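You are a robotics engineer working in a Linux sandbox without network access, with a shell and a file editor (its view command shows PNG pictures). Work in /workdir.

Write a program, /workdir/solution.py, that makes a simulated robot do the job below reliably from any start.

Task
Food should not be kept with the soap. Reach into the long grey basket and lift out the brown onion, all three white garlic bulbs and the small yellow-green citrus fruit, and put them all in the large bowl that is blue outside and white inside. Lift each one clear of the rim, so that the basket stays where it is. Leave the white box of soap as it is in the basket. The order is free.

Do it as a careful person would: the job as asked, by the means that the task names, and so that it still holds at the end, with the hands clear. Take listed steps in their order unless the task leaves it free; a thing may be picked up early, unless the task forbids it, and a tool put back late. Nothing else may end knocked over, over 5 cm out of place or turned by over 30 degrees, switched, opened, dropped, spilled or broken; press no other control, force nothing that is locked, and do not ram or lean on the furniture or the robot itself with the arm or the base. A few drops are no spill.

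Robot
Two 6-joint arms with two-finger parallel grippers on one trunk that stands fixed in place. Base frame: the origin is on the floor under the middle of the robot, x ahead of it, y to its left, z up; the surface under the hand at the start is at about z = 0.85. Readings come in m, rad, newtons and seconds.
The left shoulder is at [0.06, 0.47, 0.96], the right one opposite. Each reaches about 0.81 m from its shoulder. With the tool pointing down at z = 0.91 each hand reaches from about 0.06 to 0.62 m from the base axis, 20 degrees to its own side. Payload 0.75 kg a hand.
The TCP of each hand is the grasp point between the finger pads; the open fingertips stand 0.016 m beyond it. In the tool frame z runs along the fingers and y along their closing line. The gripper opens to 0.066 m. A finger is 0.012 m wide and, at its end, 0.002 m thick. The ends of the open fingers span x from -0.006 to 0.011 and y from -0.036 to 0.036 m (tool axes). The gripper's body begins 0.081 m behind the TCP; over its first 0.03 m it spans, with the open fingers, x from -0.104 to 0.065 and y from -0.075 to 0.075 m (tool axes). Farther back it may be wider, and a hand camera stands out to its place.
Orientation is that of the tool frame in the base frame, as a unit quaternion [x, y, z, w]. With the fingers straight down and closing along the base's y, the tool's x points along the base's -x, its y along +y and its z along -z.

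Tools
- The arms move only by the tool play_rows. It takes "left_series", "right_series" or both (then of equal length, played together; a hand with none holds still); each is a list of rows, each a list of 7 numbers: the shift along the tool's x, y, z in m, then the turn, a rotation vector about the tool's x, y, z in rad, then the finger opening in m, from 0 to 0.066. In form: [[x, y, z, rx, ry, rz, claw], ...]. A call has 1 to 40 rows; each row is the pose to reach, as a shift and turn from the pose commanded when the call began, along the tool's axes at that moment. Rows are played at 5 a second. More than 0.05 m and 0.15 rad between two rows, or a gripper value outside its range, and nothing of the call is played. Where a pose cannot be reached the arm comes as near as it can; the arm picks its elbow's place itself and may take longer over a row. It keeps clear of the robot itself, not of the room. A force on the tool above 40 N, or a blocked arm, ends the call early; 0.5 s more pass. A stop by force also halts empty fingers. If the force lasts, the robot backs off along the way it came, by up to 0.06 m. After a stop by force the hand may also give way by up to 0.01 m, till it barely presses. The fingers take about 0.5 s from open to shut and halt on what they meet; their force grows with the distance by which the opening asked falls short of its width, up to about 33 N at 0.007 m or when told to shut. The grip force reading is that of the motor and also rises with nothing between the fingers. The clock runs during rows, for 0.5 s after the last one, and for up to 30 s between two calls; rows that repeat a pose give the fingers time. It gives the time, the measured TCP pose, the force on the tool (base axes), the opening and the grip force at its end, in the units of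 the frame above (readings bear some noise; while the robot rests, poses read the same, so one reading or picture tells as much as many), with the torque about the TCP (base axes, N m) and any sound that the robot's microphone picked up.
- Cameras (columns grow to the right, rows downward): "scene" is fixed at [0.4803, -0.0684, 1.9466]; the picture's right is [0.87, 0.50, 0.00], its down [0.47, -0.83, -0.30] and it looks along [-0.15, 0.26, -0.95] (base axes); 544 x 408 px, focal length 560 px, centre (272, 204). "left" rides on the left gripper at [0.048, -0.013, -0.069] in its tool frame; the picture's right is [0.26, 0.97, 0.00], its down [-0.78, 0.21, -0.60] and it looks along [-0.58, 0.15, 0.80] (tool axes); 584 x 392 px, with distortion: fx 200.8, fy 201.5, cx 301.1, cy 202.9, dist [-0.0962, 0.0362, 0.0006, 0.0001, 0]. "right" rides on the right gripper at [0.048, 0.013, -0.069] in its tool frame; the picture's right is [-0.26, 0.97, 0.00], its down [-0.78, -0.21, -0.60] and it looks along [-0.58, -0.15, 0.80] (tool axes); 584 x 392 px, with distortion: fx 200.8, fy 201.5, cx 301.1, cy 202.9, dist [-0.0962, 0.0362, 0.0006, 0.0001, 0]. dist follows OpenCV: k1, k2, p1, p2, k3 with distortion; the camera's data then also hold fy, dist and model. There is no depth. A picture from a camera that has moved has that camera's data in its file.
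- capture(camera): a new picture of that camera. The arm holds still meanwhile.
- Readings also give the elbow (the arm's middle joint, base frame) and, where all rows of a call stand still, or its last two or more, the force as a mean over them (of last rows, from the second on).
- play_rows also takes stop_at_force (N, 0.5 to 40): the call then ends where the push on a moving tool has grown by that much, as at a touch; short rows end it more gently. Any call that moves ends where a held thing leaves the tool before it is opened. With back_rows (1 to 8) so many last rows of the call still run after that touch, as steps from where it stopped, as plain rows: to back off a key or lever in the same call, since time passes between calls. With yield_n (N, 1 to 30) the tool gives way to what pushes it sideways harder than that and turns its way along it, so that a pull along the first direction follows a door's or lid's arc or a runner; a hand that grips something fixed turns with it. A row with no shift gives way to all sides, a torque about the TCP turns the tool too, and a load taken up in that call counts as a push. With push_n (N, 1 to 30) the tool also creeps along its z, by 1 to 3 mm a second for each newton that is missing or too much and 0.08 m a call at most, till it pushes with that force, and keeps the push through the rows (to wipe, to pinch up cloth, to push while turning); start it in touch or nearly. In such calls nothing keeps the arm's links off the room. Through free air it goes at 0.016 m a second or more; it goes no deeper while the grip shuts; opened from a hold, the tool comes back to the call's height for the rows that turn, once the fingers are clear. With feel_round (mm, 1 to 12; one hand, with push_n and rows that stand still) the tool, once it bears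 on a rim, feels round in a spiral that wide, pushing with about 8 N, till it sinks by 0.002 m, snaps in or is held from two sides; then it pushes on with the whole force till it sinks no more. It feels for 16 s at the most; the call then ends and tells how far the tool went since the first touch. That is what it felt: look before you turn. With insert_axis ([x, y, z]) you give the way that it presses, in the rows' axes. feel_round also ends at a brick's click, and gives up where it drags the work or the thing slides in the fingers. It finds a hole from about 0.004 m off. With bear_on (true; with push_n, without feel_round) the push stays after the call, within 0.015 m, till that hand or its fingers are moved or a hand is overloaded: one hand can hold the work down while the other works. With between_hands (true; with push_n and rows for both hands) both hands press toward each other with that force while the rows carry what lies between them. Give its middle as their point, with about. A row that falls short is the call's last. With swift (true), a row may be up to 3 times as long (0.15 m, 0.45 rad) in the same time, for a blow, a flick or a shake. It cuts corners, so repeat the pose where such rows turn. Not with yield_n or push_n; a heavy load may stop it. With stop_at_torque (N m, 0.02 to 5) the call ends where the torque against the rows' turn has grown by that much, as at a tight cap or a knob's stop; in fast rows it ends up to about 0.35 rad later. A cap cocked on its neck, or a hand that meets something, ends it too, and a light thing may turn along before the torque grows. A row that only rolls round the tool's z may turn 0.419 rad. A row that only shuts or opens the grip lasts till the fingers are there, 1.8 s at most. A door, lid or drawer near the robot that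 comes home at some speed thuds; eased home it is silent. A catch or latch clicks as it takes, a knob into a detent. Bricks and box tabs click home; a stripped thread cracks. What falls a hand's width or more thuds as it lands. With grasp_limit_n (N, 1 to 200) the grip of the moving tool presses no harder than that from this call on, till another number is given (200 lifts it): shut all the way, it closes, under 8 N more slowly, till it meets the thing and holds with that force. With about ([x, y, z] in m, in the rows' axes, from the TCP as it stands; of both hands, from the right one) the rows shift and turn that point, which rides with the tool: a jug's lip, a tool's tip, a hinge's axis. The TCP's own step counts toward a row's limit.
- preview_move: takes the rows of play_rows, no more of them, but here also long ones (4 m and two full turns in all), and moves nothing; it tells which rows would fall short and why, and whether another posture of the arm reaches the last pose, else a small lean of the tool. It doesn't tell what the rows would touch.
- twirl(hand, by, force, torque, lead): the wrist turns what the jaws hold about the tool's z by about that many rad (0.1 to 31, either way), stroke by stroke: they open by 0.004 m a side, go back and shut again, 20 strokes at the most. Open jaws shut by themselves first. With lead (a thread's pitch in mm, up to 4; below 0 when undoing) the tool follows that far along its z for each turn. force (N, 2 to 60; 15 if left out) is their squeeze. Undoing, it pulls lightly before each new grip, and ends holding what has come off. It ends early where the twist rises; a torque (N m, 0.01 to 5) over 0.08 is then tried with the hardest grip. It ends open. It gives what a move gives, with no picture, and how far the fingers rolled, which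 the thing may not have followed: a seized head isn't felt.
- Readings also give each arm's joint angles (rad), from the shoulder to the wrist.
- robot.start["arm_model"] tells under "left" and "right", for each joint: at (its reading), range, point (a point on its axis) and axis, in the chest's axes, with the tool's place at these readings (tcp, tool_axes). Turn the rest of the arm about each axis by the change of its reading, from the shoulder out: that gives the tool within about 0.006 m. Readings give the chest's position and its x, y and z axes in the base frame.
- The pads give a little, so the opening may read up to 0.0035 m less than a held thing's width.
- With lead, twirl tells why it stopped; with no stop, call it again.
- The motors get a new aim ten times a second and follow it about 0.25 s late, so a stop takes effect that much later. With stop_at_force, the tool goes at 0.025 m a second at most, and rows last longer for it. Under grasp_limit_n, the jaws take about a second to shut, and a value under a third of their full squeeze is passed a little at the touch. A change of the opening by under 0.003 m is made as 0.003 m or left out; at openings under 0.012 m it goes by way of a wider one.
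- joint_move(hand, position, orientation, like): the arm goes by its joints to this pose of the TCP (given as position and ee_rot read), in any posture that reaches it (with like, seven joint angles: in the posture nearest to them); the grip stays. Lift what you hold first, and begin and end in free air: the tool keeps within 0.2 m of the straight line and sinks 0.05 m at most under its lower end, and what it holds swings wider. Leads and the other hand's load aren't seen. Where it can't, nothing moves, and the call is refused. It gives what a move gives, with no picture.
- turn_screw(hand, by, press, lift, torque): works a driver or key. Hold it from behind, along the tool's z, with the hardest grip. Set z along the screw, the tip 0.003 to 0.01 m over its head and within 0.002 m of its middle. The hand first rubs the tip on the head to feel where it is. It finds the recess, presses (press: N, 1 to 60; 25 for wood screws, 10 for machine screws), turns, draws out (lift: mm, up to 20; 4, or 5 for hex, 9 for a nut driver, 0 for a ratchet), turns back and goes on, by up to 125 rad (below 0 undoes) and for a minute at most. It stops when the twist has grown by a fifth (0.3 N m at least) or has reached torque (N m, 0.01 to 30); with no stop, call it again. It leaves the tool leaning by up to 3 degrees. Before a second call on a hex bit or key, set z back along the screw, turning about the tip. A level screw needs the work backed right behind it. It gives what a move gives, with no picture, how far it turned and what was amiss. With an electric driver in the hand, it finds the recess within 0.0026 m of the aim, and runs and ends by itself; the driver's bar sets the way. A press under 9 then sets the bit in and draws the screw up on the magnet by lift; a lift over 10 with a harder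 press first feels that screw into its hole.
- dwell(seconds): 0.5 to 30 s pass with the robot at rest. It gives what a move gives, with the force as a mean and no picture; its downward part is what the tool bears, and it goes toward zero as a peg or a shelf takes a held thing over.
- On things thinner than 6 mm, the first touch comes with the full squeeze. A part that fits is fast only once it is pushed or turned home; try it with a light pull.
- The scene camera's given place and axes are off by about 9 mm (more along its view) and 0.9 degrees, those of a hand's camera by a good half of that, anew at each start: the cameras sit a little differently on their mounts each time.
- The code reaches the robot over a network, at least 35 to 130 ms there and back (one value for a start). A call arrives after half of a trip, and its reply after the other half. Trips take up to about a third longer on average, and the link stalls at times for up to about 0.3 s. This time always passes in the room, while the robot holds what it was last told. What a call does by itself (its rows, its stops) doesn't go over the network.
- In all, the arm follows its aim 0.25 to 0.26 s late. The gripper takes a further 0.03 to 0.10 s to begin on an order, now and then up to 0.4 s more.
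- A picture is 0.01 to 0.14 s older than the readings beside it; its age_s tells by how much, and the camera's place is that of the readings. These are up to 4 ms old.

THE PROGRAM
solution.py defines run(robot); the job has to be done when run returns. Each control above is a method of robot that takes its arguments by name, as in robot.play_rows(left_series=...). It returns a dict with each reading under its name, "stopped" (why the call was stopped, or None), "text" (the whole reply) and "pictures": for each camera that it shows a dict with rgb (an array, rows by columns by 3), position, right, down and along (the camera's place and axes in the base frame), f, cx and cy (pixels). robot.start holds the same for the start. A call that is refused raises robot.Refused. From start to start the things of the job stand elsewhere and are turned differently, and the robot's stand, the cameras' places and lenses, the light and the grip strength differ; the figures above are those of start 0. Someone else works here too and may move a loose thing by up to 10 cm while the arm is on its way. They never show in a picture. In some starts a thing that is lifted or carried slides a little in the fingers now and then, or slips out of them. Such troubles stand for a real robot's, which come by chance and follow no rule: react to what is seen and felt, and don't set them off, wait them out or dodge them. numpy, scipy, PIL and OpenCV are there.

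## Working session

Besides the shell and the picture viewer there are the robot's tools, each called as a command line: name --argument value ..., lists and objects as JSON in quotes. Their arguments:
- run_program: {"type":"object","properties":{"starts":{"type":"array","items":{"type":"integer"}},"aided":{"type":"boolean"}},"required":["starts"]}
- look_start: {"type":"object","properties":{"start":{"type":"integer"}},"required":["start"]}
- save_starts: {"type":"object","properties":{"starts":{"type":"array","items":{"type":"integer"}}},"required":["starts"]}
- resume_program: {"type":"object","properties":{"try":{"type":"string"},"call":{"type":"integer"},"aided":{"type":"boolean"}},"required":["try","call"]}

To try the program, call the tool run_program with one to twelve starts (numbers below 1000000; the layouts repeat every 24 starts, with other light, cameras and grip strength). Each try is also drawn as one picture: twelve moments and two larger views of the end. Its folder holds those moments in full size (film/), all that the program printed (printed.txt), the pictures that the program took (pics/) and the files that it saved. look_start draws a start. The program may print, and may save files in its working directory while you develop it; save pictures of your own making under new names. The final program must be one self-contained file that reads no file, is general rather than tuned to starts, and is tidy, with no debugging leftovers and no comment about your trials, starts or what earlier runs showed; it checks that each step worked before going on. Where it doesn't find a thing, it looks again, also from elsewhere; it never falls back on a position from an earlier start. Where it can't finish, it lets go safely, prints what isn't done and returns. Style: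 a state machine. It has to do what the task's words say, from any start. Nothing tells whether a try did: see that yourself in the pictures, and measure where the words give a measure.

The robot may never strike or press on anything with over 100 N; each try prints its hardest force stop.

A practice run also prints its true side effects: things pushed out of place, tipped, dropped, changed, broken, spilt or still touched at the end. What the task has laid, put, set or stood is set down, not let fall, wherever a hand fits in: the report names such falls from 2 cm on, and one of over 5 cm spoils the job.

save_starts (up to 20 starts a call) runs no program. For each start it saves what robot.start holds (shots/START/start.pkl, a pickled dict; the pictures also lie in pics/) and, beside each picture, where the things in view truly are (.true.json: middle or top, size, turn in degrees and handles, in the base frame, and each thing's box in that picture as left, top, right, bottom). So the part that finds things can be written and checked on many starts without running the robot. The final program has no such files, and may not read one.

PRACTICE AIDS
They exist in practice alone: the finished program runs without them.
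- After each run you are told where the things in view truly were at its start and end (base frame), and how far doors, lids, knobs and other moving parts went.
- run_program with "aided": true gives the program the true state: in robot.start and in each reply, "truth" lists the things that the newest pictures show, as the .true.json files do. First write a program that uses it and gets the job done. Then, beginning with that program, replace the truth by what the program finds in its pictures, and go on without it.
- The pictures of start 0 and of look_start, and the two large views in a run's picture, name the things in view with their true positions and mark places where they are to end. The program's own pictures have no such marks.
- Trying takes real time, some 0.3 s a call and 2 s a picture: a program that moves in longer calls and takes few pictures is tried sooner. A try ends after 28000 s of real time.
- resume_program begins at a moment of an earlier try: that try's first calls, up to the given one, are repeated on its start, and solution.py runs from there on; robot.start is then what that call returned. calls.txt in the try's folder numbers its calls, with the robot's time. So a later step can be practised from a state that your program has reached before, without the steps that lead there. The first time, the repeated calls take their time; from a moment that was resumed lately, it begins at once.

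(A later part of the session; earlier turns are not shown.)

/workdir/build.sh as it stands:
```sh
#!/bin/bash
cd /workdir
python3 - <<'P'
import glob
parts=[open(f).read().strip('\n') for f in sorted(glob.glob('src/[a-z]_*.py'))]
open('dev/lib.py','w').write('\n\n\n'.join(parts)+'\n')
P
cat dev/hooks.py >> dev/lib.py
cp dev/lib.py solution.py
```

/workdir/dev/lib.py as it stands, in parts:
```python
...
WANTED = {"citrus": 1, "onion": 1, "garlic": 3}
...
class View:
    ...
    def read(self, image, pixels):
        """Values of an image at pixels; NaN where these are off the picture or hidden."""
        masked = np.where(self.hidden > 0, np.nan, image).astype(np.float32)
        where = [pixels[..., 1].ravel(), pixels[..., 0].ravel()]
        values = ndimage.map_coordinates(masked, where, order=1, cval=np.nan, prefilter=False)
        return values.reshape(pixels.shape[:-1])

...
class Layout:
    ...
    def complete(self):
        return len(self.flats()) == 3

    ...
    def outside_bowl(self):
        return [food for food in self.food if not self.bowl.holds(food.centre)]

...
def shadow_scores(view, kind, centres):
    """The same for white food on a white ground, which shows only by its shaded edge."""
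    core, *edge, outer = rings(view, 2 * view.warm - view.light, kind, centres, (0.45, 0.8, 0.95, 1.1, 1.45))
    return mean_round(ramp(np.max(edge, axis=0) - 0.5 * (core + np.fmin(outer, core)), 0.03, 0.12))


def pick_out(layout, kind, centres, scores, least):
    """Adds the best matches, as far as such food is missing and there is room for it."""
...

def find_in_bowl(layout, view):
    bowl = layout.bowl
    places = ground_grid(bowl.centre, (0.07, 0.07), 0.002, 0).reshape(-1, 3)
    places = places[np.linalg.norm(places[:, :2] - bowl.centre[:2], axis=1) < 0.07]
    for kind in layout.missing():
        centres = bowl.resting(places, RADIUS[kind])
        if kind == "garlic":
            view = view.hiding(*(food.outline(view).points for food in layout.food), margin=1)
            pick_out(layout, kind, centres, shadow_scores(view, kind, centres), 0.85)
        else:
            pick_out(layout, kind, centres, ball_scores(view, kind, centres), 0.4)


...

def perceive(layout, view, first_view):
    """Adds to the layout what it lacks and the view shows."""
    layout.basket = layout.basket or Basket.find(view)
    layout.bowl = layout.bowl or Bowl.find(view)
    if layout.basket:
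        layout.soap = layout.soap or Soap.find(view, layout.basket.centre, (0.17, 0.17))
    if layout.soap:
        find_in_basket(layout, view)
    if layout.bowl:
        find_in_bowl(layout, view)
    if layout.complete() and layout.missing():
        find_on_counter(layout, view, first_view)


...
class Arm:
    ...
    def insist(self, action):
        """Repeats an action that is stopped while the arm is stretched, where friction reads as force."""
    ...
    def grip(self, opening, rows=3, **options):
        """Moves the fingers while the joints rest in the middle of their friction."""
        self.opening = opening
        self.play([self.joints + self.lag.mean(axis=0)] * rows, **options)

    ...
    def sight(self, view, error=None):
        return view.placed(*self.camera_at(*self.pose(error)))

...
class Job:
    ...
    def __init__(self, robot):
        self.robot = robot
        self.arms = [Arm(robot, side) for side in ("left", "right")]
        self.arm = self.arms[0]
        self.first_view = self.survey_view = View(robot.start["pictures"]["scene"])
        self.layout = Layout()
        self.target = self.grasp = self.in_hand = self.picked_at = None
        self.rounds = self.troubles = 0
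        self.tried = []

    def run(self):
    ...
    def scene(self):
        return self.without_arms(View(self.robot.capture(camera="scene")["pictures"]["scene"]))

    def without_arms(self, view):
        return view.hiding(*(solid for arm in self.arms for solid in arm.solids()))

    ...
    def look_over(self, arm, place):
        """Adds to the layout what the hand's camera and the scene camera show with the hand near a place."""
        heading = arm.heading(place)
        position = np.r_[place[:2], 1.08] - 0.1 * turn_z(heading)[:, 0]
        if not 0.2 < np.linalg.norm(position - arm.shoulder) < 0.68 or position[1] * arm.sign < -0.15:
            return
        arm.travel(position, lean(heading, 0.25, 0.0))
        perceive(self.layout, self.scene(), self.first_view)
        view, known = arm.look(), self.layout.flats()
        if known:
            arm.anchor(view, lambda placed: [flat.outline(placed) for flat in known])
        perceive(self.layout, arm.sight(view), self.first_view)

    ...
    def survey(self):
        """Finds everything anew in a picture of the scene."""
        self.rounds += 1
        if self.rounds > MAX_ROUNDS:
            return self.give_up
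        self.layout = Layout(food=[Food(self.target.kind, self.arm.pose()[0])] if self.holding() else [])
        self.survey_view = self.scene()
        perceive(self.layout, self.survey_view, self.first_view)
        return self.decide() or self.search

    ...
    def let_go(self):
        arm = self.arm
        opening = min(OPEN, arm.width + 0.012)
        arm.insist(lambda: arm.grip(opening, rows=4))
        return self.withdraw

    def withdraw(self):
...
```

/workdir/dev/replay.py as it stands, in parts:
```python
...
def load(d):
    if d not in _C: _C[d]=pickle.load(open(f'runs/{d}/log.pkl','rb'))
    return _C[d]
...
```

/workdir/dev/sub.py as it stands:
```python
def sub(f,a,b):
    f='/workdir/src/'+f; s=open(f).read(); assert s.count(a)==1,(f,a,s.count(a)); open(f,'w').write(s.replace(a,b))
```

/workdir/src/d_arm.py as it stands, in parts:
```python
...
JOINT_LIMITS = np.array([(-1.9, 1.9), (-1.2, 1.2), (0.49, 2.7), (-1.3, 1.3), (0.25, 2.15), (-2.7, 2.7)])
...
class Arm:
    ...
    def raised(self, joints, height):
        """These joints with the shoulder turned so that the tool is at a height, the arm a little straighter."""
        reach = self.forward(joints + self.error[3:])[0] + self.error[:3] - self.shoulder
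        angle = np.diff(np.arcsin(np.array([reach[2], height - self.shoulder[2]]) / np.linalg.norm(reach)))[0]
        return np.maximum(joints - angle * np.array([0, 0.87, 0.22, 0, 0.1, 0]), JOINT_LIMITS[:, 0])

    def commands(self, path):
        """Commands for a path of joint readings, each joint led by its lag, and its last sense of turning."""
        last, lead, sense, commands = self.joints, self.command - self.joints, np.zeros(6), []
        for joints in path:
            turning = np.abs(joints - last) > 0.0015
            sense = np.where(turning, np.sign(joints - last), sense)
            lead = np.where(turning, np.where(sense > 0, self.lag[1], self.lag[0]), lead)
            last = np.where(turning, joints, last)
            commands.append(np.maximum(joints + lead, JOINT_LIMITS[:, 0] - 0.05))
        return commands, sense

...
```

```bash
cd /workdir && cat src/e_plan.py dev/hooks.py; cat dev/flow.sh dev/brief.py dev/stops.py; ls; ls dev
```

```text
# ---------------------------------------------------------------- planning

Grasp = namedtuple("Grasp", "axes short opening clearance score")
Release = namedtuple("Release", "position axes score centre clearance fall")
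NUDGE, MAX_FALL = 0.002, 0.042


def tool_axes(heading, tilts, azimuths, rolls):
    """Tool axes for all these tilts, towards all these azimuths from the heading, and rolls."""
    tilt, azimuth, roll = (part.ravel() for part in np.meshgrid(tilts, azimuths, rolls))
    return lean(heading + azimuth, tilt, roll - azimuth)


def place(points, positions, axes):
    """Points of the tool frame for each of many poses of the tool."""
    return positions[:, None] + points @ np.swapaxes(axes, 1, 2)


def strain(joints, axes):
    """What speaks against a posture, in the measure of clearance: tilt, a bent wrist, a stretched arm."""
    return (0.004 * np.arccos(-axes[:, 2, 2].clip(-1, 1)) + 0.0004 * np.abs(joints[:, 5])
            + 0.001 * np.abs(joints[:, 3]) + 0.004 * ramp(-joints[:, 2], -STRETCHED, -0.4))


def plan_grasp(arm, layout, food, keep=None):
    """The pose with the most room round the open fingers, near `keep` if given; None if none."""
    opening = min(OPEN, 2 * food.radius + 0.011)
    heading, rolls = arm.heading(food.centre), np.radians(np.arange(-150, 151, 10))
    axes = np.concatenate([tool_axes(heading, [0.0], [0.0], rolls)] + [
        tool_axes(heading, [tilt], np.linspace(0, 2 * np.pi, count, endpoint=False), rolls)
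        for tilt, count in ((0.09, 8), (0.18, 12), (0.27, 16), (0.38, 16), (0.5, 16), (0.62, 16),
                            (0.76, 16), (0.95, 16))])
    if keep is not None:
        axes = np.concatenate([keep[None], axes])
    tips = np.array([(x, y * opening / 2, FINGERTIP) for x in (-0.005, 0.005) for y in (-1, 1)])
    lowest = food.centre[2] + (axes[:, 2] @ tips.T).min(axis=1)
    short = np.maximum((layout.floor_at(food.centre) + 0.0035 - lowest) / -axes[:, 2, 2], 0)
    positions = food.centre - short[:, None] * axes[:, :, 2]
    usable = short < 0.0105
    for shift in (0 * UP, 0.04 * UP, -0.055 * axes[:, :, 2]):
        usable &= arm.reaches(positions + shift, axes, spare=0.06)
    if not usable.any():
        return None
    axes, short, positions = axes[usable], short[usable], positions[usable]
    points = hand_points(opening, arm.sign)
    clearance = layout.clearance(place(points, positions, axes), food).min(axis=1)
    cost = 0.3 * short + strain(arm.joints_for(positions, axes), axes)
    if keep is not None:
        cost += 0.003 * np.minimum(np.linalg.norm(rotvec(keep.T @ axes), axis=1), 1.0)

    def scores():
        return np.minimum(clearance, 0.007) + 0.1 * np.minimum(clearance, 0.02) - cost

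    best = np.argsort(-scores())[:150]
    axes, short, positions, clearance, cost = (part[best] for part in (axes, short, positions, clearance, cost))
    marks = food.centre + 0.8 * food.radius * np.array([(1, 0, 0), (-1, 0, 0), (0, 1, 0), (0, -1, 0), UP])
    for back in (0.0, 0.015, 0.03, 0.05, 0.075, 0.1):
        behind = positions - back * axes[:, :, 2]
        clearance = np.minimum(clearance, layout.clearance(place(points, behind, axes), food).min(axis=1))
        cost += 0.0015 * (1 - layout.visible(arm.camera_at(behind, axes)[0], marks, food).mean(axis=1))
    best = np.argmax(scores())
    if clearance[best] < -0.005:
        return None
    return Grasp(axes[best], short[best], opening, clearance[best], scores()[best])


def lowest_places(layout, centres, radius):
    """Heights at which a ball over these places would touch the bowl or nudge the food in it."""
    heights = layout.bowl.resting(centres, radius)[:, 2]
    for other in layout.food:
        apart = np.linalg.norm(centres[:, :2] - other.centre[:2], axis=1)
        touch = radius + other.radius - NUDGE
        over = other.centre[2] + np.sqrt(np.maximum(touch ** 2 - apart ** 2, 0))
        heights = np.where(apart < touch, np.maximum(heights, over), heights)
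    return heights


def plan_release(arm, layout, kind, in_hand):
    """A low, free place in the bowl that the hand can bring the food to; None if there is none.

    Each trial is a place, a height over what lies there, and a tilt, azimuth and roll of the tool.
    The best of many random trials are varied again, less each time.
    """
    bowl, radius = layout.bowl, RADIUS[kind]
    heading = arm.heading(bowl.centre)
    inside = Layout(layout.basket, bowl, layout.soap,
                    [Food(food.kind, food.centre, food.radius - NUDGE) for food in layout.food])
    points = hand_points(min(OPEN, 2 * radius + 0.009), arm.sign)
    allowance = 0.004 * ramp(points[:, 2], -0.01, FINGERTIP)
    low, high = np.array([(-0.055, -0.055, 0.001, 0.0, -0.6, -1.2), (0.055, 0.055, 0.035, 1.2, 0.6, 1.2)])
    random = np.random.default_rng(0)
    trials = random.uniform(low, high, (8000, 6))
    for spread in np.geomspace(0.15, 0.01, 12):
        centres = bowl.centre + trials[:, :3]
        centres[:, 2] = lowest_places(layout, centres, radius) + trials[:, 2]
        axes = lean(heading + trials[:, 4], trials[:, 3], trials[:, 5])
        positions = centres - axes @ in_hand
        usable = arm.reaches(positions, axes, spare=0.02) & (np.abs(axes[:, 2, 1]) < 0.45)
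        if not usable.any():
            return None
        trials, centres, axes, positions = (part[usable] for part in (trials, centres, axes, positions))
        room = inside.clearance(place(points, positions, axes), Food(kind, bowl.centre))
        clearance = (room + allowance).min(axis=1)
        fall = centres[:, 2] - bowl.FLOOR - radius
        score = (0.6 * np.minimum(clearance - 0.009, 0) + 4.0 * np.minimum(clearance - 0.003, 0)
                 - 0.5 * fall - np.maximum(fall - 0.011, 0) - 0.5 * strain(arm.joints_for(positions, axes), axes))
        best = np.argsort(-score)[:100]
        varied = np.repeat(trials[best], 10, axis=0)
        varied += random.normal(0, spread * (high - low), varied.shape)
        trials = np.concatenate([trials[best], varied.clip(low, high)])
    index = best[0]
    if fall[index] > MAX_FALL - 0.002 or clearance[index] < -0.003:
        return None
    return Release(positions[index], axes[index], score[index], centres[index], clearance[index], fall[index])


# ---- development hooks
import pickle
LOG, MOVES, LOOKS = [], [], []


def debug(*parts):
    LOG.append(' '.join(str(p) for p in parts))


def mm(values):
    return np.round(np.asarray(values, float) * 1000, 1).tolist()


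def plain(thing):
    if thing is None: return None
    if isinstance(thing, Food): return (thing.kind, thing.centre.copy())
    return thing.pose.copy()


def run(robot):
    job = Job(robot)

    def state():
        return [l for l in LOG if l.startswith('--')][-1][3:]

    class Spy:
        def __getattr__(self, name):
            call = getattr(robot, name)
            if name not in ('play_rows', 'joint_move'): return call
            def logged(**k):
                reply = call(**k)
                MOVES.append(dict(name=name, state=state(), line=len(LOG), stopped=reply['stopped'], truth=reply.get('truth'),
                                  **{n: v for n, v in reply.items() if n.startswith(('left_', 'right_', 'time'))}, text=reply['text']))
                return reply
            return logged

        def capture(self, camera):
            reply = robot.capture(camera=camera); L = job.layout
            arm = next((a for a in job.arms if a.side == camera), None)
            LOOKS.append(dict(camera=camera, pic=reply['pictures'][camera], state=state(), truth=reply.get('truth'),
                              arm=arm and dict(joints=arm.joints.copy(), width=arm.width, error=arm.error.copy(), mount=arm.mount),
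                              target=plain(job.target), layout=L and (plain(L.basket), plain(L.bowl), plain(L.soap), [plain(f) for f in L.food])))
            debug('  [look %d]' % (len(LOOKS) - 1))
            return reply
    job.robot = Spy()
    for a in job.arms: a.robot = job.robot
    try:
        job.run()
    finally:
        open('debug.txt', 'w').write('\n'.join(LOG) + '\n')
        pickle.dump(dict(start=robot.start, moves=MOVES, looks=LOOKS), open('log.pkl', 'wb'))
#!/bin/bash
for d in /workdir/runs/$1*; do echo == $(basename $d); grep -E "^--|DROP|TROUBLE|^left|^right|insist" $d/debug.txt | cut -c1-60 | tr '\n' ' ' | sed 's/-- hover -- descend -- close -- lift/PICK/g; s/-- carry -- set_down -- let_go -- withdraw/PUT/g; s/-- survey/\n/g; s/-- //g; s/choose //g; s/clear //g' | tr '\n' '|'; echo; done
import sys,re,glob
for d in sys.argv[1:]:
  for f in sorted(glob.glob(f'runs/{d}*/debug.txt')):
    out=[];st=''
    for l in open(f).read().split('\n'):
        w=l.split()
        if l.startswith('--'):
            prev,st=st,w[1]
            if st in('search','give_up','finish'): out.append(st.upper())
            if st=='withdraw' and prev not in('let_go',): out.append('<%s>'%prev.upper())
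        elif w and w[0] in('left','right'): out.append('\n  '+w[0][0].upper()+w[1][0])
        elif 'anchor' in l: out.append('a'+w[1][1:]+'/%.0f'%max(abs(float(x)) for x in re.findall(r'-?[\d.]+',l.split('[')[1])))
        elif 'miss' in l: out.append('m'+','.join('%.0f'%float(x) for x in re.findall(r'-?[\d.]+',l)))
        elif l.startswith('  width') and st=='close': out.append('w%.0f'%float(w[1]))
        elif 'release' in l: out.append('c%.0f f%.0f t%s'%(float(w[5]),float(w[7]),w[9]))
        elif l.startswith('  at'): out.append('at'+','.join('%.0f'%float(x) for x in re.findall(r'-?[\d.]+',l)))
        elif 'TROUBLE' in l: out.append('TROUBLE('+' '.join(x for x in w[1:12] if x not in('the','hand):','(left','(right'))[:40]+')')
        elif 'insist' in l or 'refused' in l: out.append(w[0].upper())
        elif l.startswith('calibrate'): out.append('cal'+w[-1][1:])
    print(f.split('/')[1],' '.join(out))
import pickle,sys,numpy as np
np.set_printoptions(precision=3,suppress=True,linewidth=200)
for d in sys.argv[1:]:
    D=pickle.load(open(f'runs/{d}/log.pkl','rb')); M=D['moves']
    for i,m in enumerate(M):
        if m['stopped']:
            s='left' if 'left' in m['stopped'] else 'right'
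            for k in (i-1,i):
                n=M[k]; print(d[4:] if k<i else '   stop',k,n['name'][:4],n['state'],np.delete(n[s+'_joint angles'],2),np.array(n[s+'_position']),np.array(n[s+'_ft_force']),'%.1f'%n['time_s'],m['stopped'][:30] if k==i else '')
build.sh
dev
pics
runs
shots
solution.py
src
src_old
src_v2
start0
view
base.py
brief.py
cam.py
fing.py
flow.sh
geo.py
hooks.py
kin.py
lib.py
mont.py
moved.py
rehearse.sh
replay.py
seq.py
show.py
stops.py
sub.py
t_anchor.py
t_bowl.py
t_carve.py
t_counter.py
t_fall.py
t_fallplan.py
t_fk.py
t_free.py
t_garlic.py
t_grip.py
t_inbowl.py
t_load.py
t_mask.py
t_plan.py
t_present.py
t_release.py
t_ring.py
t_room.py
t_scene.py
t_show.py
t_stale.py
t_surround.py
t_true.py
trouble.py
truepose.py
```

```bash
cd /workdir && ls runs | tail -30; python3 dev/stops.py $(ls runs | grep '^022'); cat dev/sub.py; cat dev/seq.py
```

```text
015_start7
016_start100
016_start101
016_start102
016_start103
016_start104
016_start18
017_start0
017_start3
017_start8
018_start3
018_start5
018_start8
019_start10
019_start3
019_start5
020_start13
020_start16
021_start126
021_start131
021_start132
021_start134
021_start135
021_start142
022_start132
022_start134
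022_start135
022_start156
022_start159
022_start164
start132 20 play let_go [ 0.639  1.133  0.532 -0.033  0.476  0.312] [0.675 0.017 0.898] [ 5.  -4.6 -1.5] 43.5 
   stop 21 play withdraw [ 0.639  1.108  0.536 -0.037  0.469  0.314] [0.676 0.016 0.916] [-2.9  2.3  3.5] 44.7 stopped in row 3 (left hand): 
start132 21 play withdraw [ 0.639  1.108  0.536 -0.037  0.469  0.314] [0.676 0.016 0.916] [-2.9  2.3  3.5] 44.7 
   stop 22 play withdraw [ 0.639  1.08   0.559 -0.035  0.45   0.314] [0.676 0.016 0.93 ] [-19.1  14.9   1.3] 46.0 stopped in row 4 (left hand): 
start132 22 play withdraw [ 0.639  1.08   0.559 -0.035  0.45   0.314] [0.676 0.016 0.93 ] [-19.1  14.9   1.3] 46.0 
   stop 23 play withdraw [ 0.639  1.04   0.511 -0.04   0.463  0.318] [0.68  0.015 0.98 ] [10.4 -5.8  4.6] 47.6 stopped in row 6 (left hand): 
start132 56 play let_go [0.616 1.1   0.529 0.075 0.614 0.003] [0.668 0.03  0.903] [ 23.1 -15.8  -0.8] 119.0 
   stop 57 play withdraw [0.616 1.079 0.532 0.075 0.607 0.003] [0.669 0.029 0.917] [-28.1  19.7  -0.8] 120.3 stopped in row 4 (left hand): 
start132 58 play withdraw [0.618 0.948 0.487 0.059 0.59  0.017] [0.672 0.027 1.041] [ 29.4 -19.7   2.5] 122.7 
   stop 59 join withdraw [0.62  0.923 0.508 0.059 0.579 0.016] [0.669 0.028 1.051] [-24.8  17.6  -5.2] 123.5 stopped (left hand): the force
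start132 59 join withdraw [0.62  0.923 0.508 0.059 0.579 0.016] [0.669 0.028 1.051] [-24.8  17.6  -5.2] 123.5 
   stop 60 join withdraw [0.597 0.86  0.606 0.045 0.665 0.021] [0.664 0.053 1.035] [-23.2  14.1  -6.2] 124.7 stopped (left hand): the force
start135 19 play let_go [ 0.449  1.133  0.531 -0.033  0.588  0.271] [0.738 0.147 0.881] [ 27.5 -12.    0.4] 39.2 
   stop 20 play withdraw [ 0.449  1.117  0.538 -0.035  0.579  0.271] [0.739 0.147 0.89 ] [-3.6  2.7  1.9] 40.2 stopped in row 3 (left hand): 
start135 36 play let_go [ 0.447  1.101  0.539 -0.113  0.719  0.157] [0.729 0.166 0.881] [-26.   13.8  -2.4] 73.7 
   stop 37 play withdraw [ 0.447  1.087  0.546 -0.113  0.705  0.157] [0.73  0.165 0.889] [15.9 -7.1  2.8] 74.8 stopped in row 3 (left hand): 
start135 37 play withdraw [ 0.447  1.087  0.546 -0.113  0.705  0.157] [0.73  0.165 0.889] [15.9 -7.1  2.8] 74.8 
   stop 38 play withdraw [ 0.447  1.047  0.55  -0.117  0.703  0.157] [0.732 0.165 0.917] [-8.8  5.1  3.1] 76.0 stopped in row 4 (left hand): 
start135 55 play let_go [ 0.421  1.147  0.532 -0.098  0.429  0.08 ] [0.764 0.164 0.895] [ 25.5 -13.3  -0.5] 110.6 
   stop 56 play withdraw [ 0.421  1.133  0.543 -0.099  0.421  0.079] [0.764 0.164 0.902] [-5.4  2.8  1.2] 111.6 stopped in row 3 (left hand): 
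start135 72 play let_go [ 0.473  1.119  0.515 -0.634  0.754  0.314] [0.75  0.207 0.9  ] [15.  -6.   0.6] 145.4 
   stop 73 play withdraw [ 0.473  1.098  0.529 -0.646  0.735  0.328] [0.752 0.206 0.912] [-2.5  0.7  2.8] 146.5 stopped in row 3 (left hand): 
start159 36 play let_go [ 0.449  1.101  0.504 -0.12   0.712  0.124] [0.735 0.163 0.898] [-12.5   7.1  -3. ] 77.7 
   stop 37 play withdraw [ 0.45   0.988  0.466 -0.12   0.691  0.126] [0.741 0.158 1.003] [-9.5  5.1 -0.2] 79.7 stopped in row 7 (left hand): 
start159 37 play withdraw [ 0.45   0.988  0.466 -0.12   0.691  0.126] [0.741 0.158 1.003] [-9.5  5.1 -0.2] 79.7 
   stop 38 play withdraw [ 0.45   0.962  0.501 -0.12   0.681  0.127] [0.739 0.159 1.008] [-16.5   8.7  -1.8] 80.8 stopped in row 2 (left hand): 
start159 54 play let_go [0.452 1.112 0.494 0.058 0.763 0.309] [0.718 0.142 0.886] [-20.7   9.9  -2.8] 114.7 
   stop 55 play withdraw [0.45  1.073 0.489 0.059 0.761 0.305] [0.721 0.141 0.918] [-15.5   7.    1.2] 116.0 stopped in row 4 (left hand): 
start159 55 play withdraw [0.45  1.073 0.489 0.059 0.761 0.305] [0.721 0.141 0.918] [-15.5   7.    1.2] 116.0 
   stop 56 play withdraw [0.45  0.997 0.492 0.056 0.745 0.305] [0.723 0.14  0.975] [-5.5  3.2  1. ] 117.7 stopped in row 6 (left hand): 
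start159 56 play withdraw [0.45  0.997 0.492 0.056 0.745 0.305] [0.723 0.14  0.975] [-5.5  3.2  1. ] 117.7 
   stop 57 play withdraw [0.45  0.963 0.492 0.054 0.74  0.307] [0.723 0.141 0.999] [-21.1   9.2  -2.6] 119.0 stopped in row 4 (left hand): 
start159 73 play let_go [ 0.469  1.061  0.578 -0.384  0.754  0.243] [0.732 0.186 0.898] [-16.2   9.8  -3.2] 153.6 
   stop 74 play withdraw [ 0.469  0.93   0.546 -0.379  0.744  0.246] [0.736 0.183 1.009] [-17.8  10.5  -1.5] 155.5 stopped in row 7 (left hand): 
def sub(f,a,b):
    f='/workdir/src/'+f; s=open(f).read(); assert s.count(a)==1,(f,a,s.count(a)); open(f,'w').write(s.replace(a,b))
import sys,pickle,numpy as np
D=pickle.load(open(f'runs/{sys.argv[1]}/log.pkl','rb')); np.set_printoptions(suppress=True,linewidth=200)
M=D['moves']; side=sys.argv[3] if len(sys.argv)>3 else 'left'
for i in eval(sys.argv[2]):
    m=M[i]; print(i,m['name'][:4],m['state'][:8],(np.delete(m[side+'_joint angles'],2)*[-1,1,1,-1,1,-1]).round(3),np.round(m[side+'_position'],3),np.round(m[side+'_ft_force']),m[side+'_grip_width'],round(m['time_s'],1),'STOP' if m['stopped'] else '')
```

```bash
cd /workdir && cp -r src src_v3 && python3 - <<'P'
import sys; sys.path.insert(0,'dev')
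from sub import sub
sub('d_arm.py',"""        return np.maximum(joints - angle * np.array([0, 0.87, 0.22, 0, 0.1, 0]), JOINT_LIMITS[:, 0])""",
"""        return joints - angle * np.array([0, 0.87, 0.22, 0, 0.1, 0])""")
sub('d_arm.py',"""        for joints in path:
            turning = np.abs(joints - last) > 0.0015
            sense = np.where(turning, np.sign(joints - last), sense)
            lead = np.where(turning, np.where(sense > 0, self.lag[1], self.lag[0]), lead)
            last = np.where(turning, joints, last)
            commands.append(np.maximum(joints + lead, JOINT_LIMITS[:, 0] - 0.05))
""","""        for index, joints in enumerate(path):
            ahead = path[min(index + 2, len(path) - 1)]
            turning = np.abs(ahead - last) > 0.0015
            sense = np.where(turning, np.sign(ahead - last), sense)
            lead = np.where(turning, np.where(sense > 0, self.lag[1], self.lag[0]), lead)
            last = np.where(turning, ahead, last)
            commands.append(joints + lead)
""")
P
./build.sh; python3 dev/seq.py 022_start135 "range(14,26)"; python3 dev/seq.py 022_start159 "range(32,42)"; python3 - <<'P'
import pickle
D=pickle.load(open('/workdir/runs/022_start135/log.pkl','rb'))
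print(D['moves'][20]['text']); print(D['start']['arm_model']['left'])
P
```

```text
14 play lift [-0.709  0.641  0.799 -0.07   1.337 -0.583] [0.503 0.072 1.018] [-1. -0. -9.] 0.0273 29.1 
15 join carry [-0.442  0.761  0.607  0.031  1.281  0.061] [0.64  0.203 1.02 ] [-28.  14.  -9.] 0.0273 30.3 
16 join set_down [-0.449  0.974  0.496  0.028  0.579 -0.253] [0.744 0.144 1.018] [-24.  12.  -2.] 0.0273 33.4 
17 play set_down [-0.449  1.091  0.532  0.019  0.592 -0.255] [0.739 0.145 0.91 ] [-32.  15.  -1.] 0.0273 36.4 
18 play set_down [-0.449  1.133  0.524  0.031  0.593 -0.272] [0.738 0.147 0.883] [-7.  5.  4.] 0.0273 37.8 
19 play let_go [-0.449  1.133  0.531  0.033  0.588 -0.271] [0.738 0.147 0.881] [ 28. -12.   0.] 0.0394 39.2 
20 play withdraw [-0.449  1.117  0.538  0.035  0.579 -0.271] [0.739 0.147 0.89 ] [-4.  3.  2.] 0.0394 40.2 STOP
21 play withdraw [-0.449  0.953  0.487  0.037  0.56  -0.272] [0.745 0.144 1.041] [ -4.   1. -10.] 0.0394 42.5 
22 join withdraw [-0.206 -0.51   1.794  0.038  1.719  0.079] [0.278 0.432 1.138] [10. -3.  8.] 0.0394 44.9 
23 join hover [-0.635  0.517  0.932 -0.045  1.703 -0.415] [0.454 0.169 1.028] [-20.  16.  -9.] 0.0394 49.5 
24 play hover [-0.635  0.518  1.119 -0.054  1.517 -0.396] [0.454 0.166 0.972] [ 7. -5.  6.] 0.0502 51.9 
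25 play descend [-0.639  0.543  1.211 -0.054  1.398 -0.391] [0.454 0.164 0.932] [ 4. -3.  8.] 0.0502 54.3 
32 join set_down [-0.447  0.927  0.513  0.105  0.679 -0.119] [0.737 0.161 1.028] [-12.   8.   1.] 0.0394 70.5 
33 play set_down [-0.45   1.105  0.442  0.122  0.74  -0.133] [0.739 0.161 0.92 ] [-30.  15.  -1.] 0.0394 73.8 
34 play set_down [-0.447  1.101  0.497  0.112  0.728 -0.12 ] [0.734 0.163 0.899] [ 24. -12.   1.] 0.0394 75.2 
35 play set_down [-0.447  1.1    0.518  0.112  0.709 -0.119] [0.733 0.164 0.894] [ 29. -16.   0.] 0.0394 76.2 
36 play let_go [-0.449  1.101  0.504  0.12   0.712 -0.124] [0.735 0.163 0.898] [-12.   7.  -3.] 0.0513 77.7 
37 play withdraw [-0.45   0.988  0.466  0.12   0.691 -0.126] [0.741 0.158 1.003] [-10.   5.  -0.] 0.0513 79.7 STOP
38 play withdraw [-0.45   0.962  0.501  0.12   0.681 -0.127] [0.738 0.159 1.008] [-16.   9.  -2.] 0.0513 80.8 STOP
39 play withdraw [-0.45   0.942  0.464  0.122  0.675 -0.127] [0.74  0.158 1.04 ] [ 9. -4. -4.] 0.0513 82.0 
40 join withdraw [-0.22  -0.429  1.747  0.04   1.7    0.087] [0.3   0.425 1.135] [12. -4.  8.] 0.0513 84.2 
41 join hover [-0.578  0.675  0.62   0.045  1.824 -0.435] [0.507 0.189 1.039] [-26.  19. -14.] 0.0513 89.1 
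time_s: 40.2
left_position: [0.739, 0.1469, 0.8896]
left_ee_rot: [0.089, 0.894, -0.14, 0.416]
left_ft_force: [-3.6, 2.7, 1.9]
left_moment: [0.05, -0.05, 0.03]
left_grip_width: 0.0394
left_grasp_force: 0.0
left_joint angles: [0.449, 1.117, 0.0, 0.538, -0.035, 0.579, 0.271]
left_elbow: [0.3261, 0.3419, 1.0378]
right_position: [0.2758, -0.4194, 1.1332]
right_ee_rot: [-0.111, 0.992, 0.009, 0.06]
right_ft_force: [-1.0, -1.2, -2.3]
right_moment: [0.15, -0.31, 0.04]
right_grip_width: 0.0661
right_grasp_force: 0.1
right_joint angles: [0.227, -0.501, 0.0, 1.803, 0.005, 1.719, 0.003]
right_elbow: [-0.029, -0.4909, 1.2521]
left joints allow a turn about the tool's z of: [3.316, -2.793]
chest position: [0.0, -0.0, 0.9599]
chest axes: [[1.0, 0.0, 0.0], [0.0, 1.0, 0.0], [0.0, 0.0, 1.0]]
stops so far: 1, the hardest at 40 N
stopped in row 3 (left hand): the force on the tool passed its limit at 40 N (the readings are from after the stop); the commanded pose is now the measured one
{'at': [0.85469, -0.04067, 0.0, 1.35926, 0.00157, 1.8319, 0.85364], 'range': [[-3.05433, 3.05433], [-1.81514, 1.22173], [0.0, 0.0], [0.03491, 3.10669], [-3.05433, 3.05433], [-1.8326, 2.19911], [-3.05433, 3.05433]], 'point': [[0.06, 0.47, -0.048], [0.06, 0.47, 0.0], [0.06, 0.47, 0.0], [0.0911, 0.4343, 0.3022], [0.2182, 0.2882, 0.352], [0.2818, 0.2152, 0.377], [0.2811, 0.2158, 0.2722]], 'axis': [[0.0, 0.0, -1.0], [0.7543, 0.6565, 0.0], [0.0, 0.0, 0.0], [0.7543, 0.6565, 0.0], [-0.6358, 0.7305, -0.2494], [0.7546, 0.6562, -0.0015], [0.0071, -0.0058, 1.0]], 'slides': [False, False, False, False, False, False, False], 'tcp': [0.2805, 0.2163, 0.1773], 'tool_axes': [[-1.0, 0.0006, 0.0063], [0.0006, 1.0, 0.0058], [-0.0063, 0.0058, -1.0]]}
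```

```bash
cd /workdir && python3 - <<'P'
import sys; sys.path.insert(0,'dev')
from sub import sub
sub('c_things.py',"""def find_in_bowl(layout, view):
    bowl = layout.bowl
""","""def find_in_bowl(layout, view, delivered):
    \"\"\"Adds food in the bowl; a fainter match will do where all unseen garlic has been put there.\"\"\"
    bowl = layout.bowl
    accounted = delivered + Counter(food.kind for food in layout.outside_bowl())
""")
sub('c_things.py',"""            pick_out(layout, kind, centres, shadow_scores(view, kind, centres), 0.85)
""","""            least = 0.7 if accounted[kind] >= WANTED[kind] else 0.85
            pick_out(layout, kind, centres, shadow_scores(view, kind, centres), least)
""")
sub('c_things.py',"def perceive(layout, view, first_view):","def perceive(layout, view, first_view, delivered):")
sub('c_things.py',"        find_in_bowl(layout, view)\n    if layout.complete()","        find_in_bowl(layout, view, delivered)\n    if layout.complete()")
sub('f_job.py',"""        self.tried = []
""","""        self.tried, self.delivered = [], Counter()
""")
sub('f_job.py',"""    def without_arms(self, view):""","""    def take_in(self, view):
        perceive(self.layout, view, self.first_view, self.delivered)

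    def without_arms(self, view):""")
sub('f_job.py',"perceive(self.layout, self.scene(), self.first_view)","self.take_in(self.scene())")
sub('f_job.py',"perceive(self.layout, arm.sight(view), self.first_view)","self.take_in(arm.sight(view))")
sub('f_job.py',"perceive(self.layout, self.survey_view, self.first_view)","self.take_in(self.survey_view)")
sub('f_job.py',"""        arm.insist(lambda: arm.grip(opening, rows=4))
""","""        arm.insist(lambda: arm.grip(opening, rows=4))
        self.delivered[self.target.kind] += 1
""")
P
./build.sh; grep -n "perceive\|find_in_bowl" dev/*.py | grep -v lib.py; python3 -c "import ast;ast.parse(open('solution.py').read())"
```

```text
dev/t_counter.py:8:        L=Layout(); t=time.time(); perceive(L,View(l['pic']),first)
dev/t_inbowl.py:16:        v=View(l['pic']); bowl=Bowl.find(v); L=Layout(bowl=bowl); lib.LOG.clear(); find_in_bowl(L,v)
dev/t_scene.py:7:    perceive(L,v,v)
```

run_program --starts '[132,135,159,201,205,211]'

```text
start 132: the program ran to its end; ended at 197 s after 161 calls; force stops 4, the hardest at 40 N; side effects: garlic bulb was let fall 2 cm into its place; picture: runs/023_start132/film.png
truly, at the start (base frame, m): onion middle [0.407, 0.053, 0.88], turned -93.0 degrees; serving bowl top [0.665, 0.038, 0.858], turned -101.0 degrees; garlic bulb middle [0.38, 0.28, 0.869], turned 1.0 degrees; garlic bulb middle [0.372, 0.209, 0.87], turned -92.0 degrees; garlic bulb middle [0.431, 0.238, 0.871], turned -40.0 degrees; calamansi middle [0.423, 0.12, 0.867], turned -90.0 degrees; grey basket middle [0.401, 0.15, 0.885], turned -90.0 degrees; laundry soap box middle [0.366, 0.11, 0.884], turned -90.0 degrees
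truly, at the end (base frame, m): onion middle [0.691, 0.069, 0.888], turned -122.0 degrees; serving bowl top [0.665, 0.038, 0.858], turned -102.0 degrees; garlic bulb middle [0.646, 0.075, 0.873], turned 11.0 degrees; garlic bulb middle [0.707, 0.029, 0.875], turned -88.0 degrees; garlic bulb middle [0.655, 0.011, 0.878], turned -63.0 degrees; calamansi middle [0.688, 0.0, 0.871], turned -97.0 degrees; grey basket middle [0.401, 0.15, 0.885], turned -90.0 degrees; laundry soap box middle [0.366, 0.11, 0.884], turned -90.0 degrees
Done: the onion, the three garlic bulbs and the citrus fruit are in the bowl.

start 135: the program ran to its end; ended at 183 s after 157 calls; force stops 5, the hardest at 40 N; side effects: none; picture: runs/023_start135/film.png
truly, at the start (base frame, m): onion middle [0.484, 0.003, 0.88], turned -93.0 degrees; serving bowl top [0.719, 0.167, 0.858], turned -91.0 degrees; garlic bulb middle [0.457, 0.23, 0.869], turned 1.0 degrees; garlic bulb middle [0.449, 0.159, 0.87], turned -92.0 degrees; garlic bulb middle [0.508, 0.188, 0.871], turned -40.0 degrees; calamansi middle [0.5, 0.07, 0.867], turned -90.0 degrees; grey basket middle [0.478, 0.1, 0.885], turned -90.0 degrees; laundry soap box middle [0.443, 0.06, 0.884], turned -90.0 degrees
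truly, at the end (base frame, m): onion middle [0.671, 0.182, 0.883], turned -143.0 degrees; serving bowl top [0.719, 0.167, 0.858], turned -91.0 degrees; garlic bulb middle [0.754, 0.136, 0.876], turned 45.0 degrees; garlic bulb middle [0.717, 0.144, 0.875], turned -88.0 degrees; garlic bulb middle [0.744, 0.196, 0.878], turned -63.0 degrees; calamansi middle [0.761, 0.168, 0.871], turned -99.0 degrees; grey basket middle [0.478, 0.1, 0.885], turned -90.0 degrees
truly, parts that move: food waste caddy lid turns from 0 (shut) to 108 (open) degrees: -0 at the start, -0 to -0 on the way, -0 at the end; food waste caddy handle turns from -94 (shut) to 94 (open) degrees: -94 at the start, -94 to -94 on the way, -94 at the end; right pan cupboard door turns from 0 (shut) to 90 (open) degrees: 0 at the start, 0 to 0 on the way, 0 at the end
withdraw: stopped (left hand): the force on the tool passed its limit at 40 N (the readings are from after the stop); the commanded pose is now the measured one
withdraw: stopped (left hand): the force on the tool passed its limit at 40 N (the readings are from after the stop); the commanded pose is now the measured one
withdraw: stopped (left hand): the force on the tool passed its limit at 40 N (the readings are from after the stop); the commanded pose is now the measured one
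Done: the onion, the three garlic bulbs and the citrus fruit are in the bowl.

start 159: the program ran to its end; ended at 194 s after 163 calls; force stops 10, the hardest at 40 N; side effects: garlic bulb was let fall 2 cm into its place; picture: runs/023_start159/film.png
truly, at the start (base frame, m): onion middle [0.484, 0.003, 0.88], turned -93.0 degrees; serving bowl top [0.719, 0.167, 0.858], turned -91.0 degrees; garlic bulb middle [0.457, 0.23, 0.869], turned 1.0 degrees; garlic bulb middle [0.449, 0.159, 0.87], turned -92.0 degrees; garlic bulb middle [0.508, 0.188, 0.871], turned -40.0 degrees; calamansi middle [0.5, 0.07, 0.867], turned -90.0 degrees; grey basket middle [0.478, 0.1, 0.885], turned -90.0 degrees; laundry soap box middle [0.443, 0.06, 0.884], turned -90.0 degrees
truly, at the end (base frame, m): onion middle [0.676, 0.188, 0.882], turned -115.0 degrees; serving bowl top [0.719, 0.167, 0.858], turned -91.0 degrees; garlic bulb middle [0.747, 0.203, 0.878], turned -104.0 degrees; garlic bulb middle [0.748, 0.167, 0.875], turned -103.0 degrees; garlic bulb middle [0.716, 0.13, 0.878], turned -49.0 degrees; calamansi middle [0.75, 0.134, 0.871], turned -78.0 degrees; grey basket middle [0.478, 0.103, 0.885], turned -90.0 degrees
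truly, parts that move: food waste caddy lid turns from 0 (shut) to 108 (open) degrees: -0 at the start, -0 to -0 on the way, -0 at the end; food waste caddy handle turns from -94 (shut) to 94 (open) degrees: -94 at the start, -94 to -94 on the way, -94 at the end; right pan cupboard door turns from 0 (shut) to 90 (open) degrees: 0 at the start, 0 to 0 on the way, 0 at the end; left pan cupboard door turns from 0 (shut) to 90 (open) degrees: 0 at the start, 0 to 0 on the way, 0 at the end
withdraw: stopped in row 7 (left hand): the force on the tool passed its limit at 40 N (the readings are from after the stop); the commanded pose is now the measured one
withdraw: stopped (left hand): the force on the tool passed its limit at 40 N (the readings are from after the stop); the commanded pose is now the measured one
withdraw: stopped (left hand): the force on the tool passed its limit at 40 N (the readings are from after the stop); the commanded pose is now the measured one
withdraw: stopped (left hand): the force on the tool passed its limit at 40 N (the readings are from after the stop); the commanded pose is now the measured one
withdraw: stopped (left hand): the force on the tool passed its limit at 40 N (the readings are from after the stop); the commanded pose is now the measured one
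Done: the onion, the three garlic bulbs and the citrus fruit are in the bowl.

start 201: the program ran to its end; ended at 186 s after 152 calls; force stops 0; side effects: none; picture: runs/023_start201/film.png
truly, at the start (base frame, m): onion middle [0.336, -0.016, 0.88], turned -93.0 degrees; serving bowl top [0.618, 0.011, 0.858], turned 15.0 degrees; garlic bulb middle [0.309, 0.211, 0.869], turned 1.0 degrees; garlic bulb middle [0.301, 0.14, 0.87], turned -92.0 degrees; garlic bulb middle [0.36, 0.169, 0.871], turned -40.0 degrees; calamansi middle [0.352, 0.051, 0.867], turned -90.0 degrees; grey basket middle [0.33, 0.081, 0.885], turned -90.0 degrees; laundry soap box middle [0.295, 0.041, 0.884], turned -90.0 degrees; serving bowl middle [0.618, 0.011, 0.9], turned 15.0 degrees
truly, at the end (base frame, m): onion middle [0.636, 0.045, 0.888], turned -116.0 degrees; serving bowl top [0.618, 0.011, 0.858], turned 15.0 degrees; garlic bulb middle [0.584, 0.035, 0.873], turned 50.0 degrees; garlic bulb middle [0.659, 0.008, 0.874], turned -119.0 degrees; garlic bulb middle [0.613, -0.019, 0.877], turned -72.0 degrees; calamansi middle [0.648, -0.024, 0.871], turned -93.0 degrees; grey basket middle [0.329, 0.079, 0.885], turned -90.0 degrees; laundry soap box middle [0.294, 0.041, 0.884], turned -91.0 degrees
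truly, parts that move: right pan cupboard door turns from 0 (shut) to 90 (open) degrees: 0 at the start, 0 to 0 on the way, 0 at the end
Done: the onion, the three garlic bulbs and the citrus fruit are in the bowl.

start 205: the program ran to its end; ended at 195 s after 155 calls; force stops 1, the hardest at 40 N; side effects: none; picture: runs/023_start205/film.png
truly, at the start (base frame, m): onion middle [0.336, -0.033, 0.88], turned -93.0 degrees; serving bowl top [0.632, 0.094, 0.858], turned 139.0 degrees; garlic bulb middle [0.309, 0.194, 0.869], turned 1.0 degrees; garlic bulb middle [0.301, 0.123, 0.87], turned -92.0 degrees; garlic bulb middle [0.36, 0.152, 0.871], turned -40.0 degrees; calamansi middle [0.352, 0.034, 0.867], turned -90.0 degrees; grey basket middle [0.33, 0.064, 0.885], turned -90.0 degrees; laundry soap box middle [0.295, 0.024, 0.884], turned -90.0 degrees; serving bowl middle [0.632, 0.094, 0.9], turned 139.0 degrees
truly, at the end (base frame, m): onion middle [0.594, 0.096, 0.885], turned -79.0 degrees; serving bowl top [0.632, 0.094, 0.858], turned 139.0 degrees; garlic bulb middle [0.669, 0.129, 0.877], turned 63.0 degrees; garlic bulb middle [0.637, 0.087, 0.875], turned -117.0 degrees; garlic bulb middle [0.666, 0.062, 0.877], turned -88.0 degrees; calamansi middle [0.67, 0.095, 0.871], turned -121.0 degrees; grey basket middle [0.33, 0.064, 0.885], turned -90.0 degrees
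truly, parts that move: food waste caddy lid turns from 0 (shut) to 108 (open) degrees: -0 at the start, -0 to -0 on the way, -0 at the end
Done: the onion, the three garlic bulbs and the citrus fruit are in the bowl.

start 211: the program ran to its end; ended at 192 s after 156 calls; force stops 4, the hardest at 40 N; side effects: none; picture: runs/023_start211/film.png
truly, at the start (base frame, m): onion middle [0.336, -0.033, 0.88], turned -93.0 degrees; serving bowl top [0.658, 0.091, 0.858], turned -105.0 degrees; garlic bulb middle [0.309, 0.194, 0.869], turned 1.0 degrees; garlic bulb middle [0.301, 0.123, 0.87], turned -92.0 degrees; garlic bulb middle [0.36, 0.152, 0.871], turned -40.0 degrees; calamansi middle [0.352, 0.033, 0.867], turned -90.0 degrees; grey basket middle [0.33, 0.064, 0.885], turned -90.0 degrees; laundry soap box middle [0.295, 0.024, 0.884], turned -90.0 degrees
truly, at the end (base frame, m): onion middle [0.652, 0.046, 0.887], turned -137.0 degrees; serving bowl top [0.658, 0.091, 0.858], turned -105.0 degrees; garlic bulb middle [0.662, 0.113, 0.873], turned 83.0 degrees; garlic bulb middle [0.697, 0.06, 0.877], turned -133.0 degrees; garlic bulb middle [0.699, 0.117, 0.879], turned -88.0 degrees; calamansi middle [0.672, 0.079, 0.872], turned 34.0 degrees; grey basket middle [0.33, 0.064, 0.885], turned -90.0 degrees
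truly, parts that move: right pan cupboard door turns from 0 (shut) to 90 (open) degrees: 0 at the start, 0 to 0 on the way, 0 at the end
Done: the onion, the three garlic bulbs and the citrus fruit are in the bowl.
```

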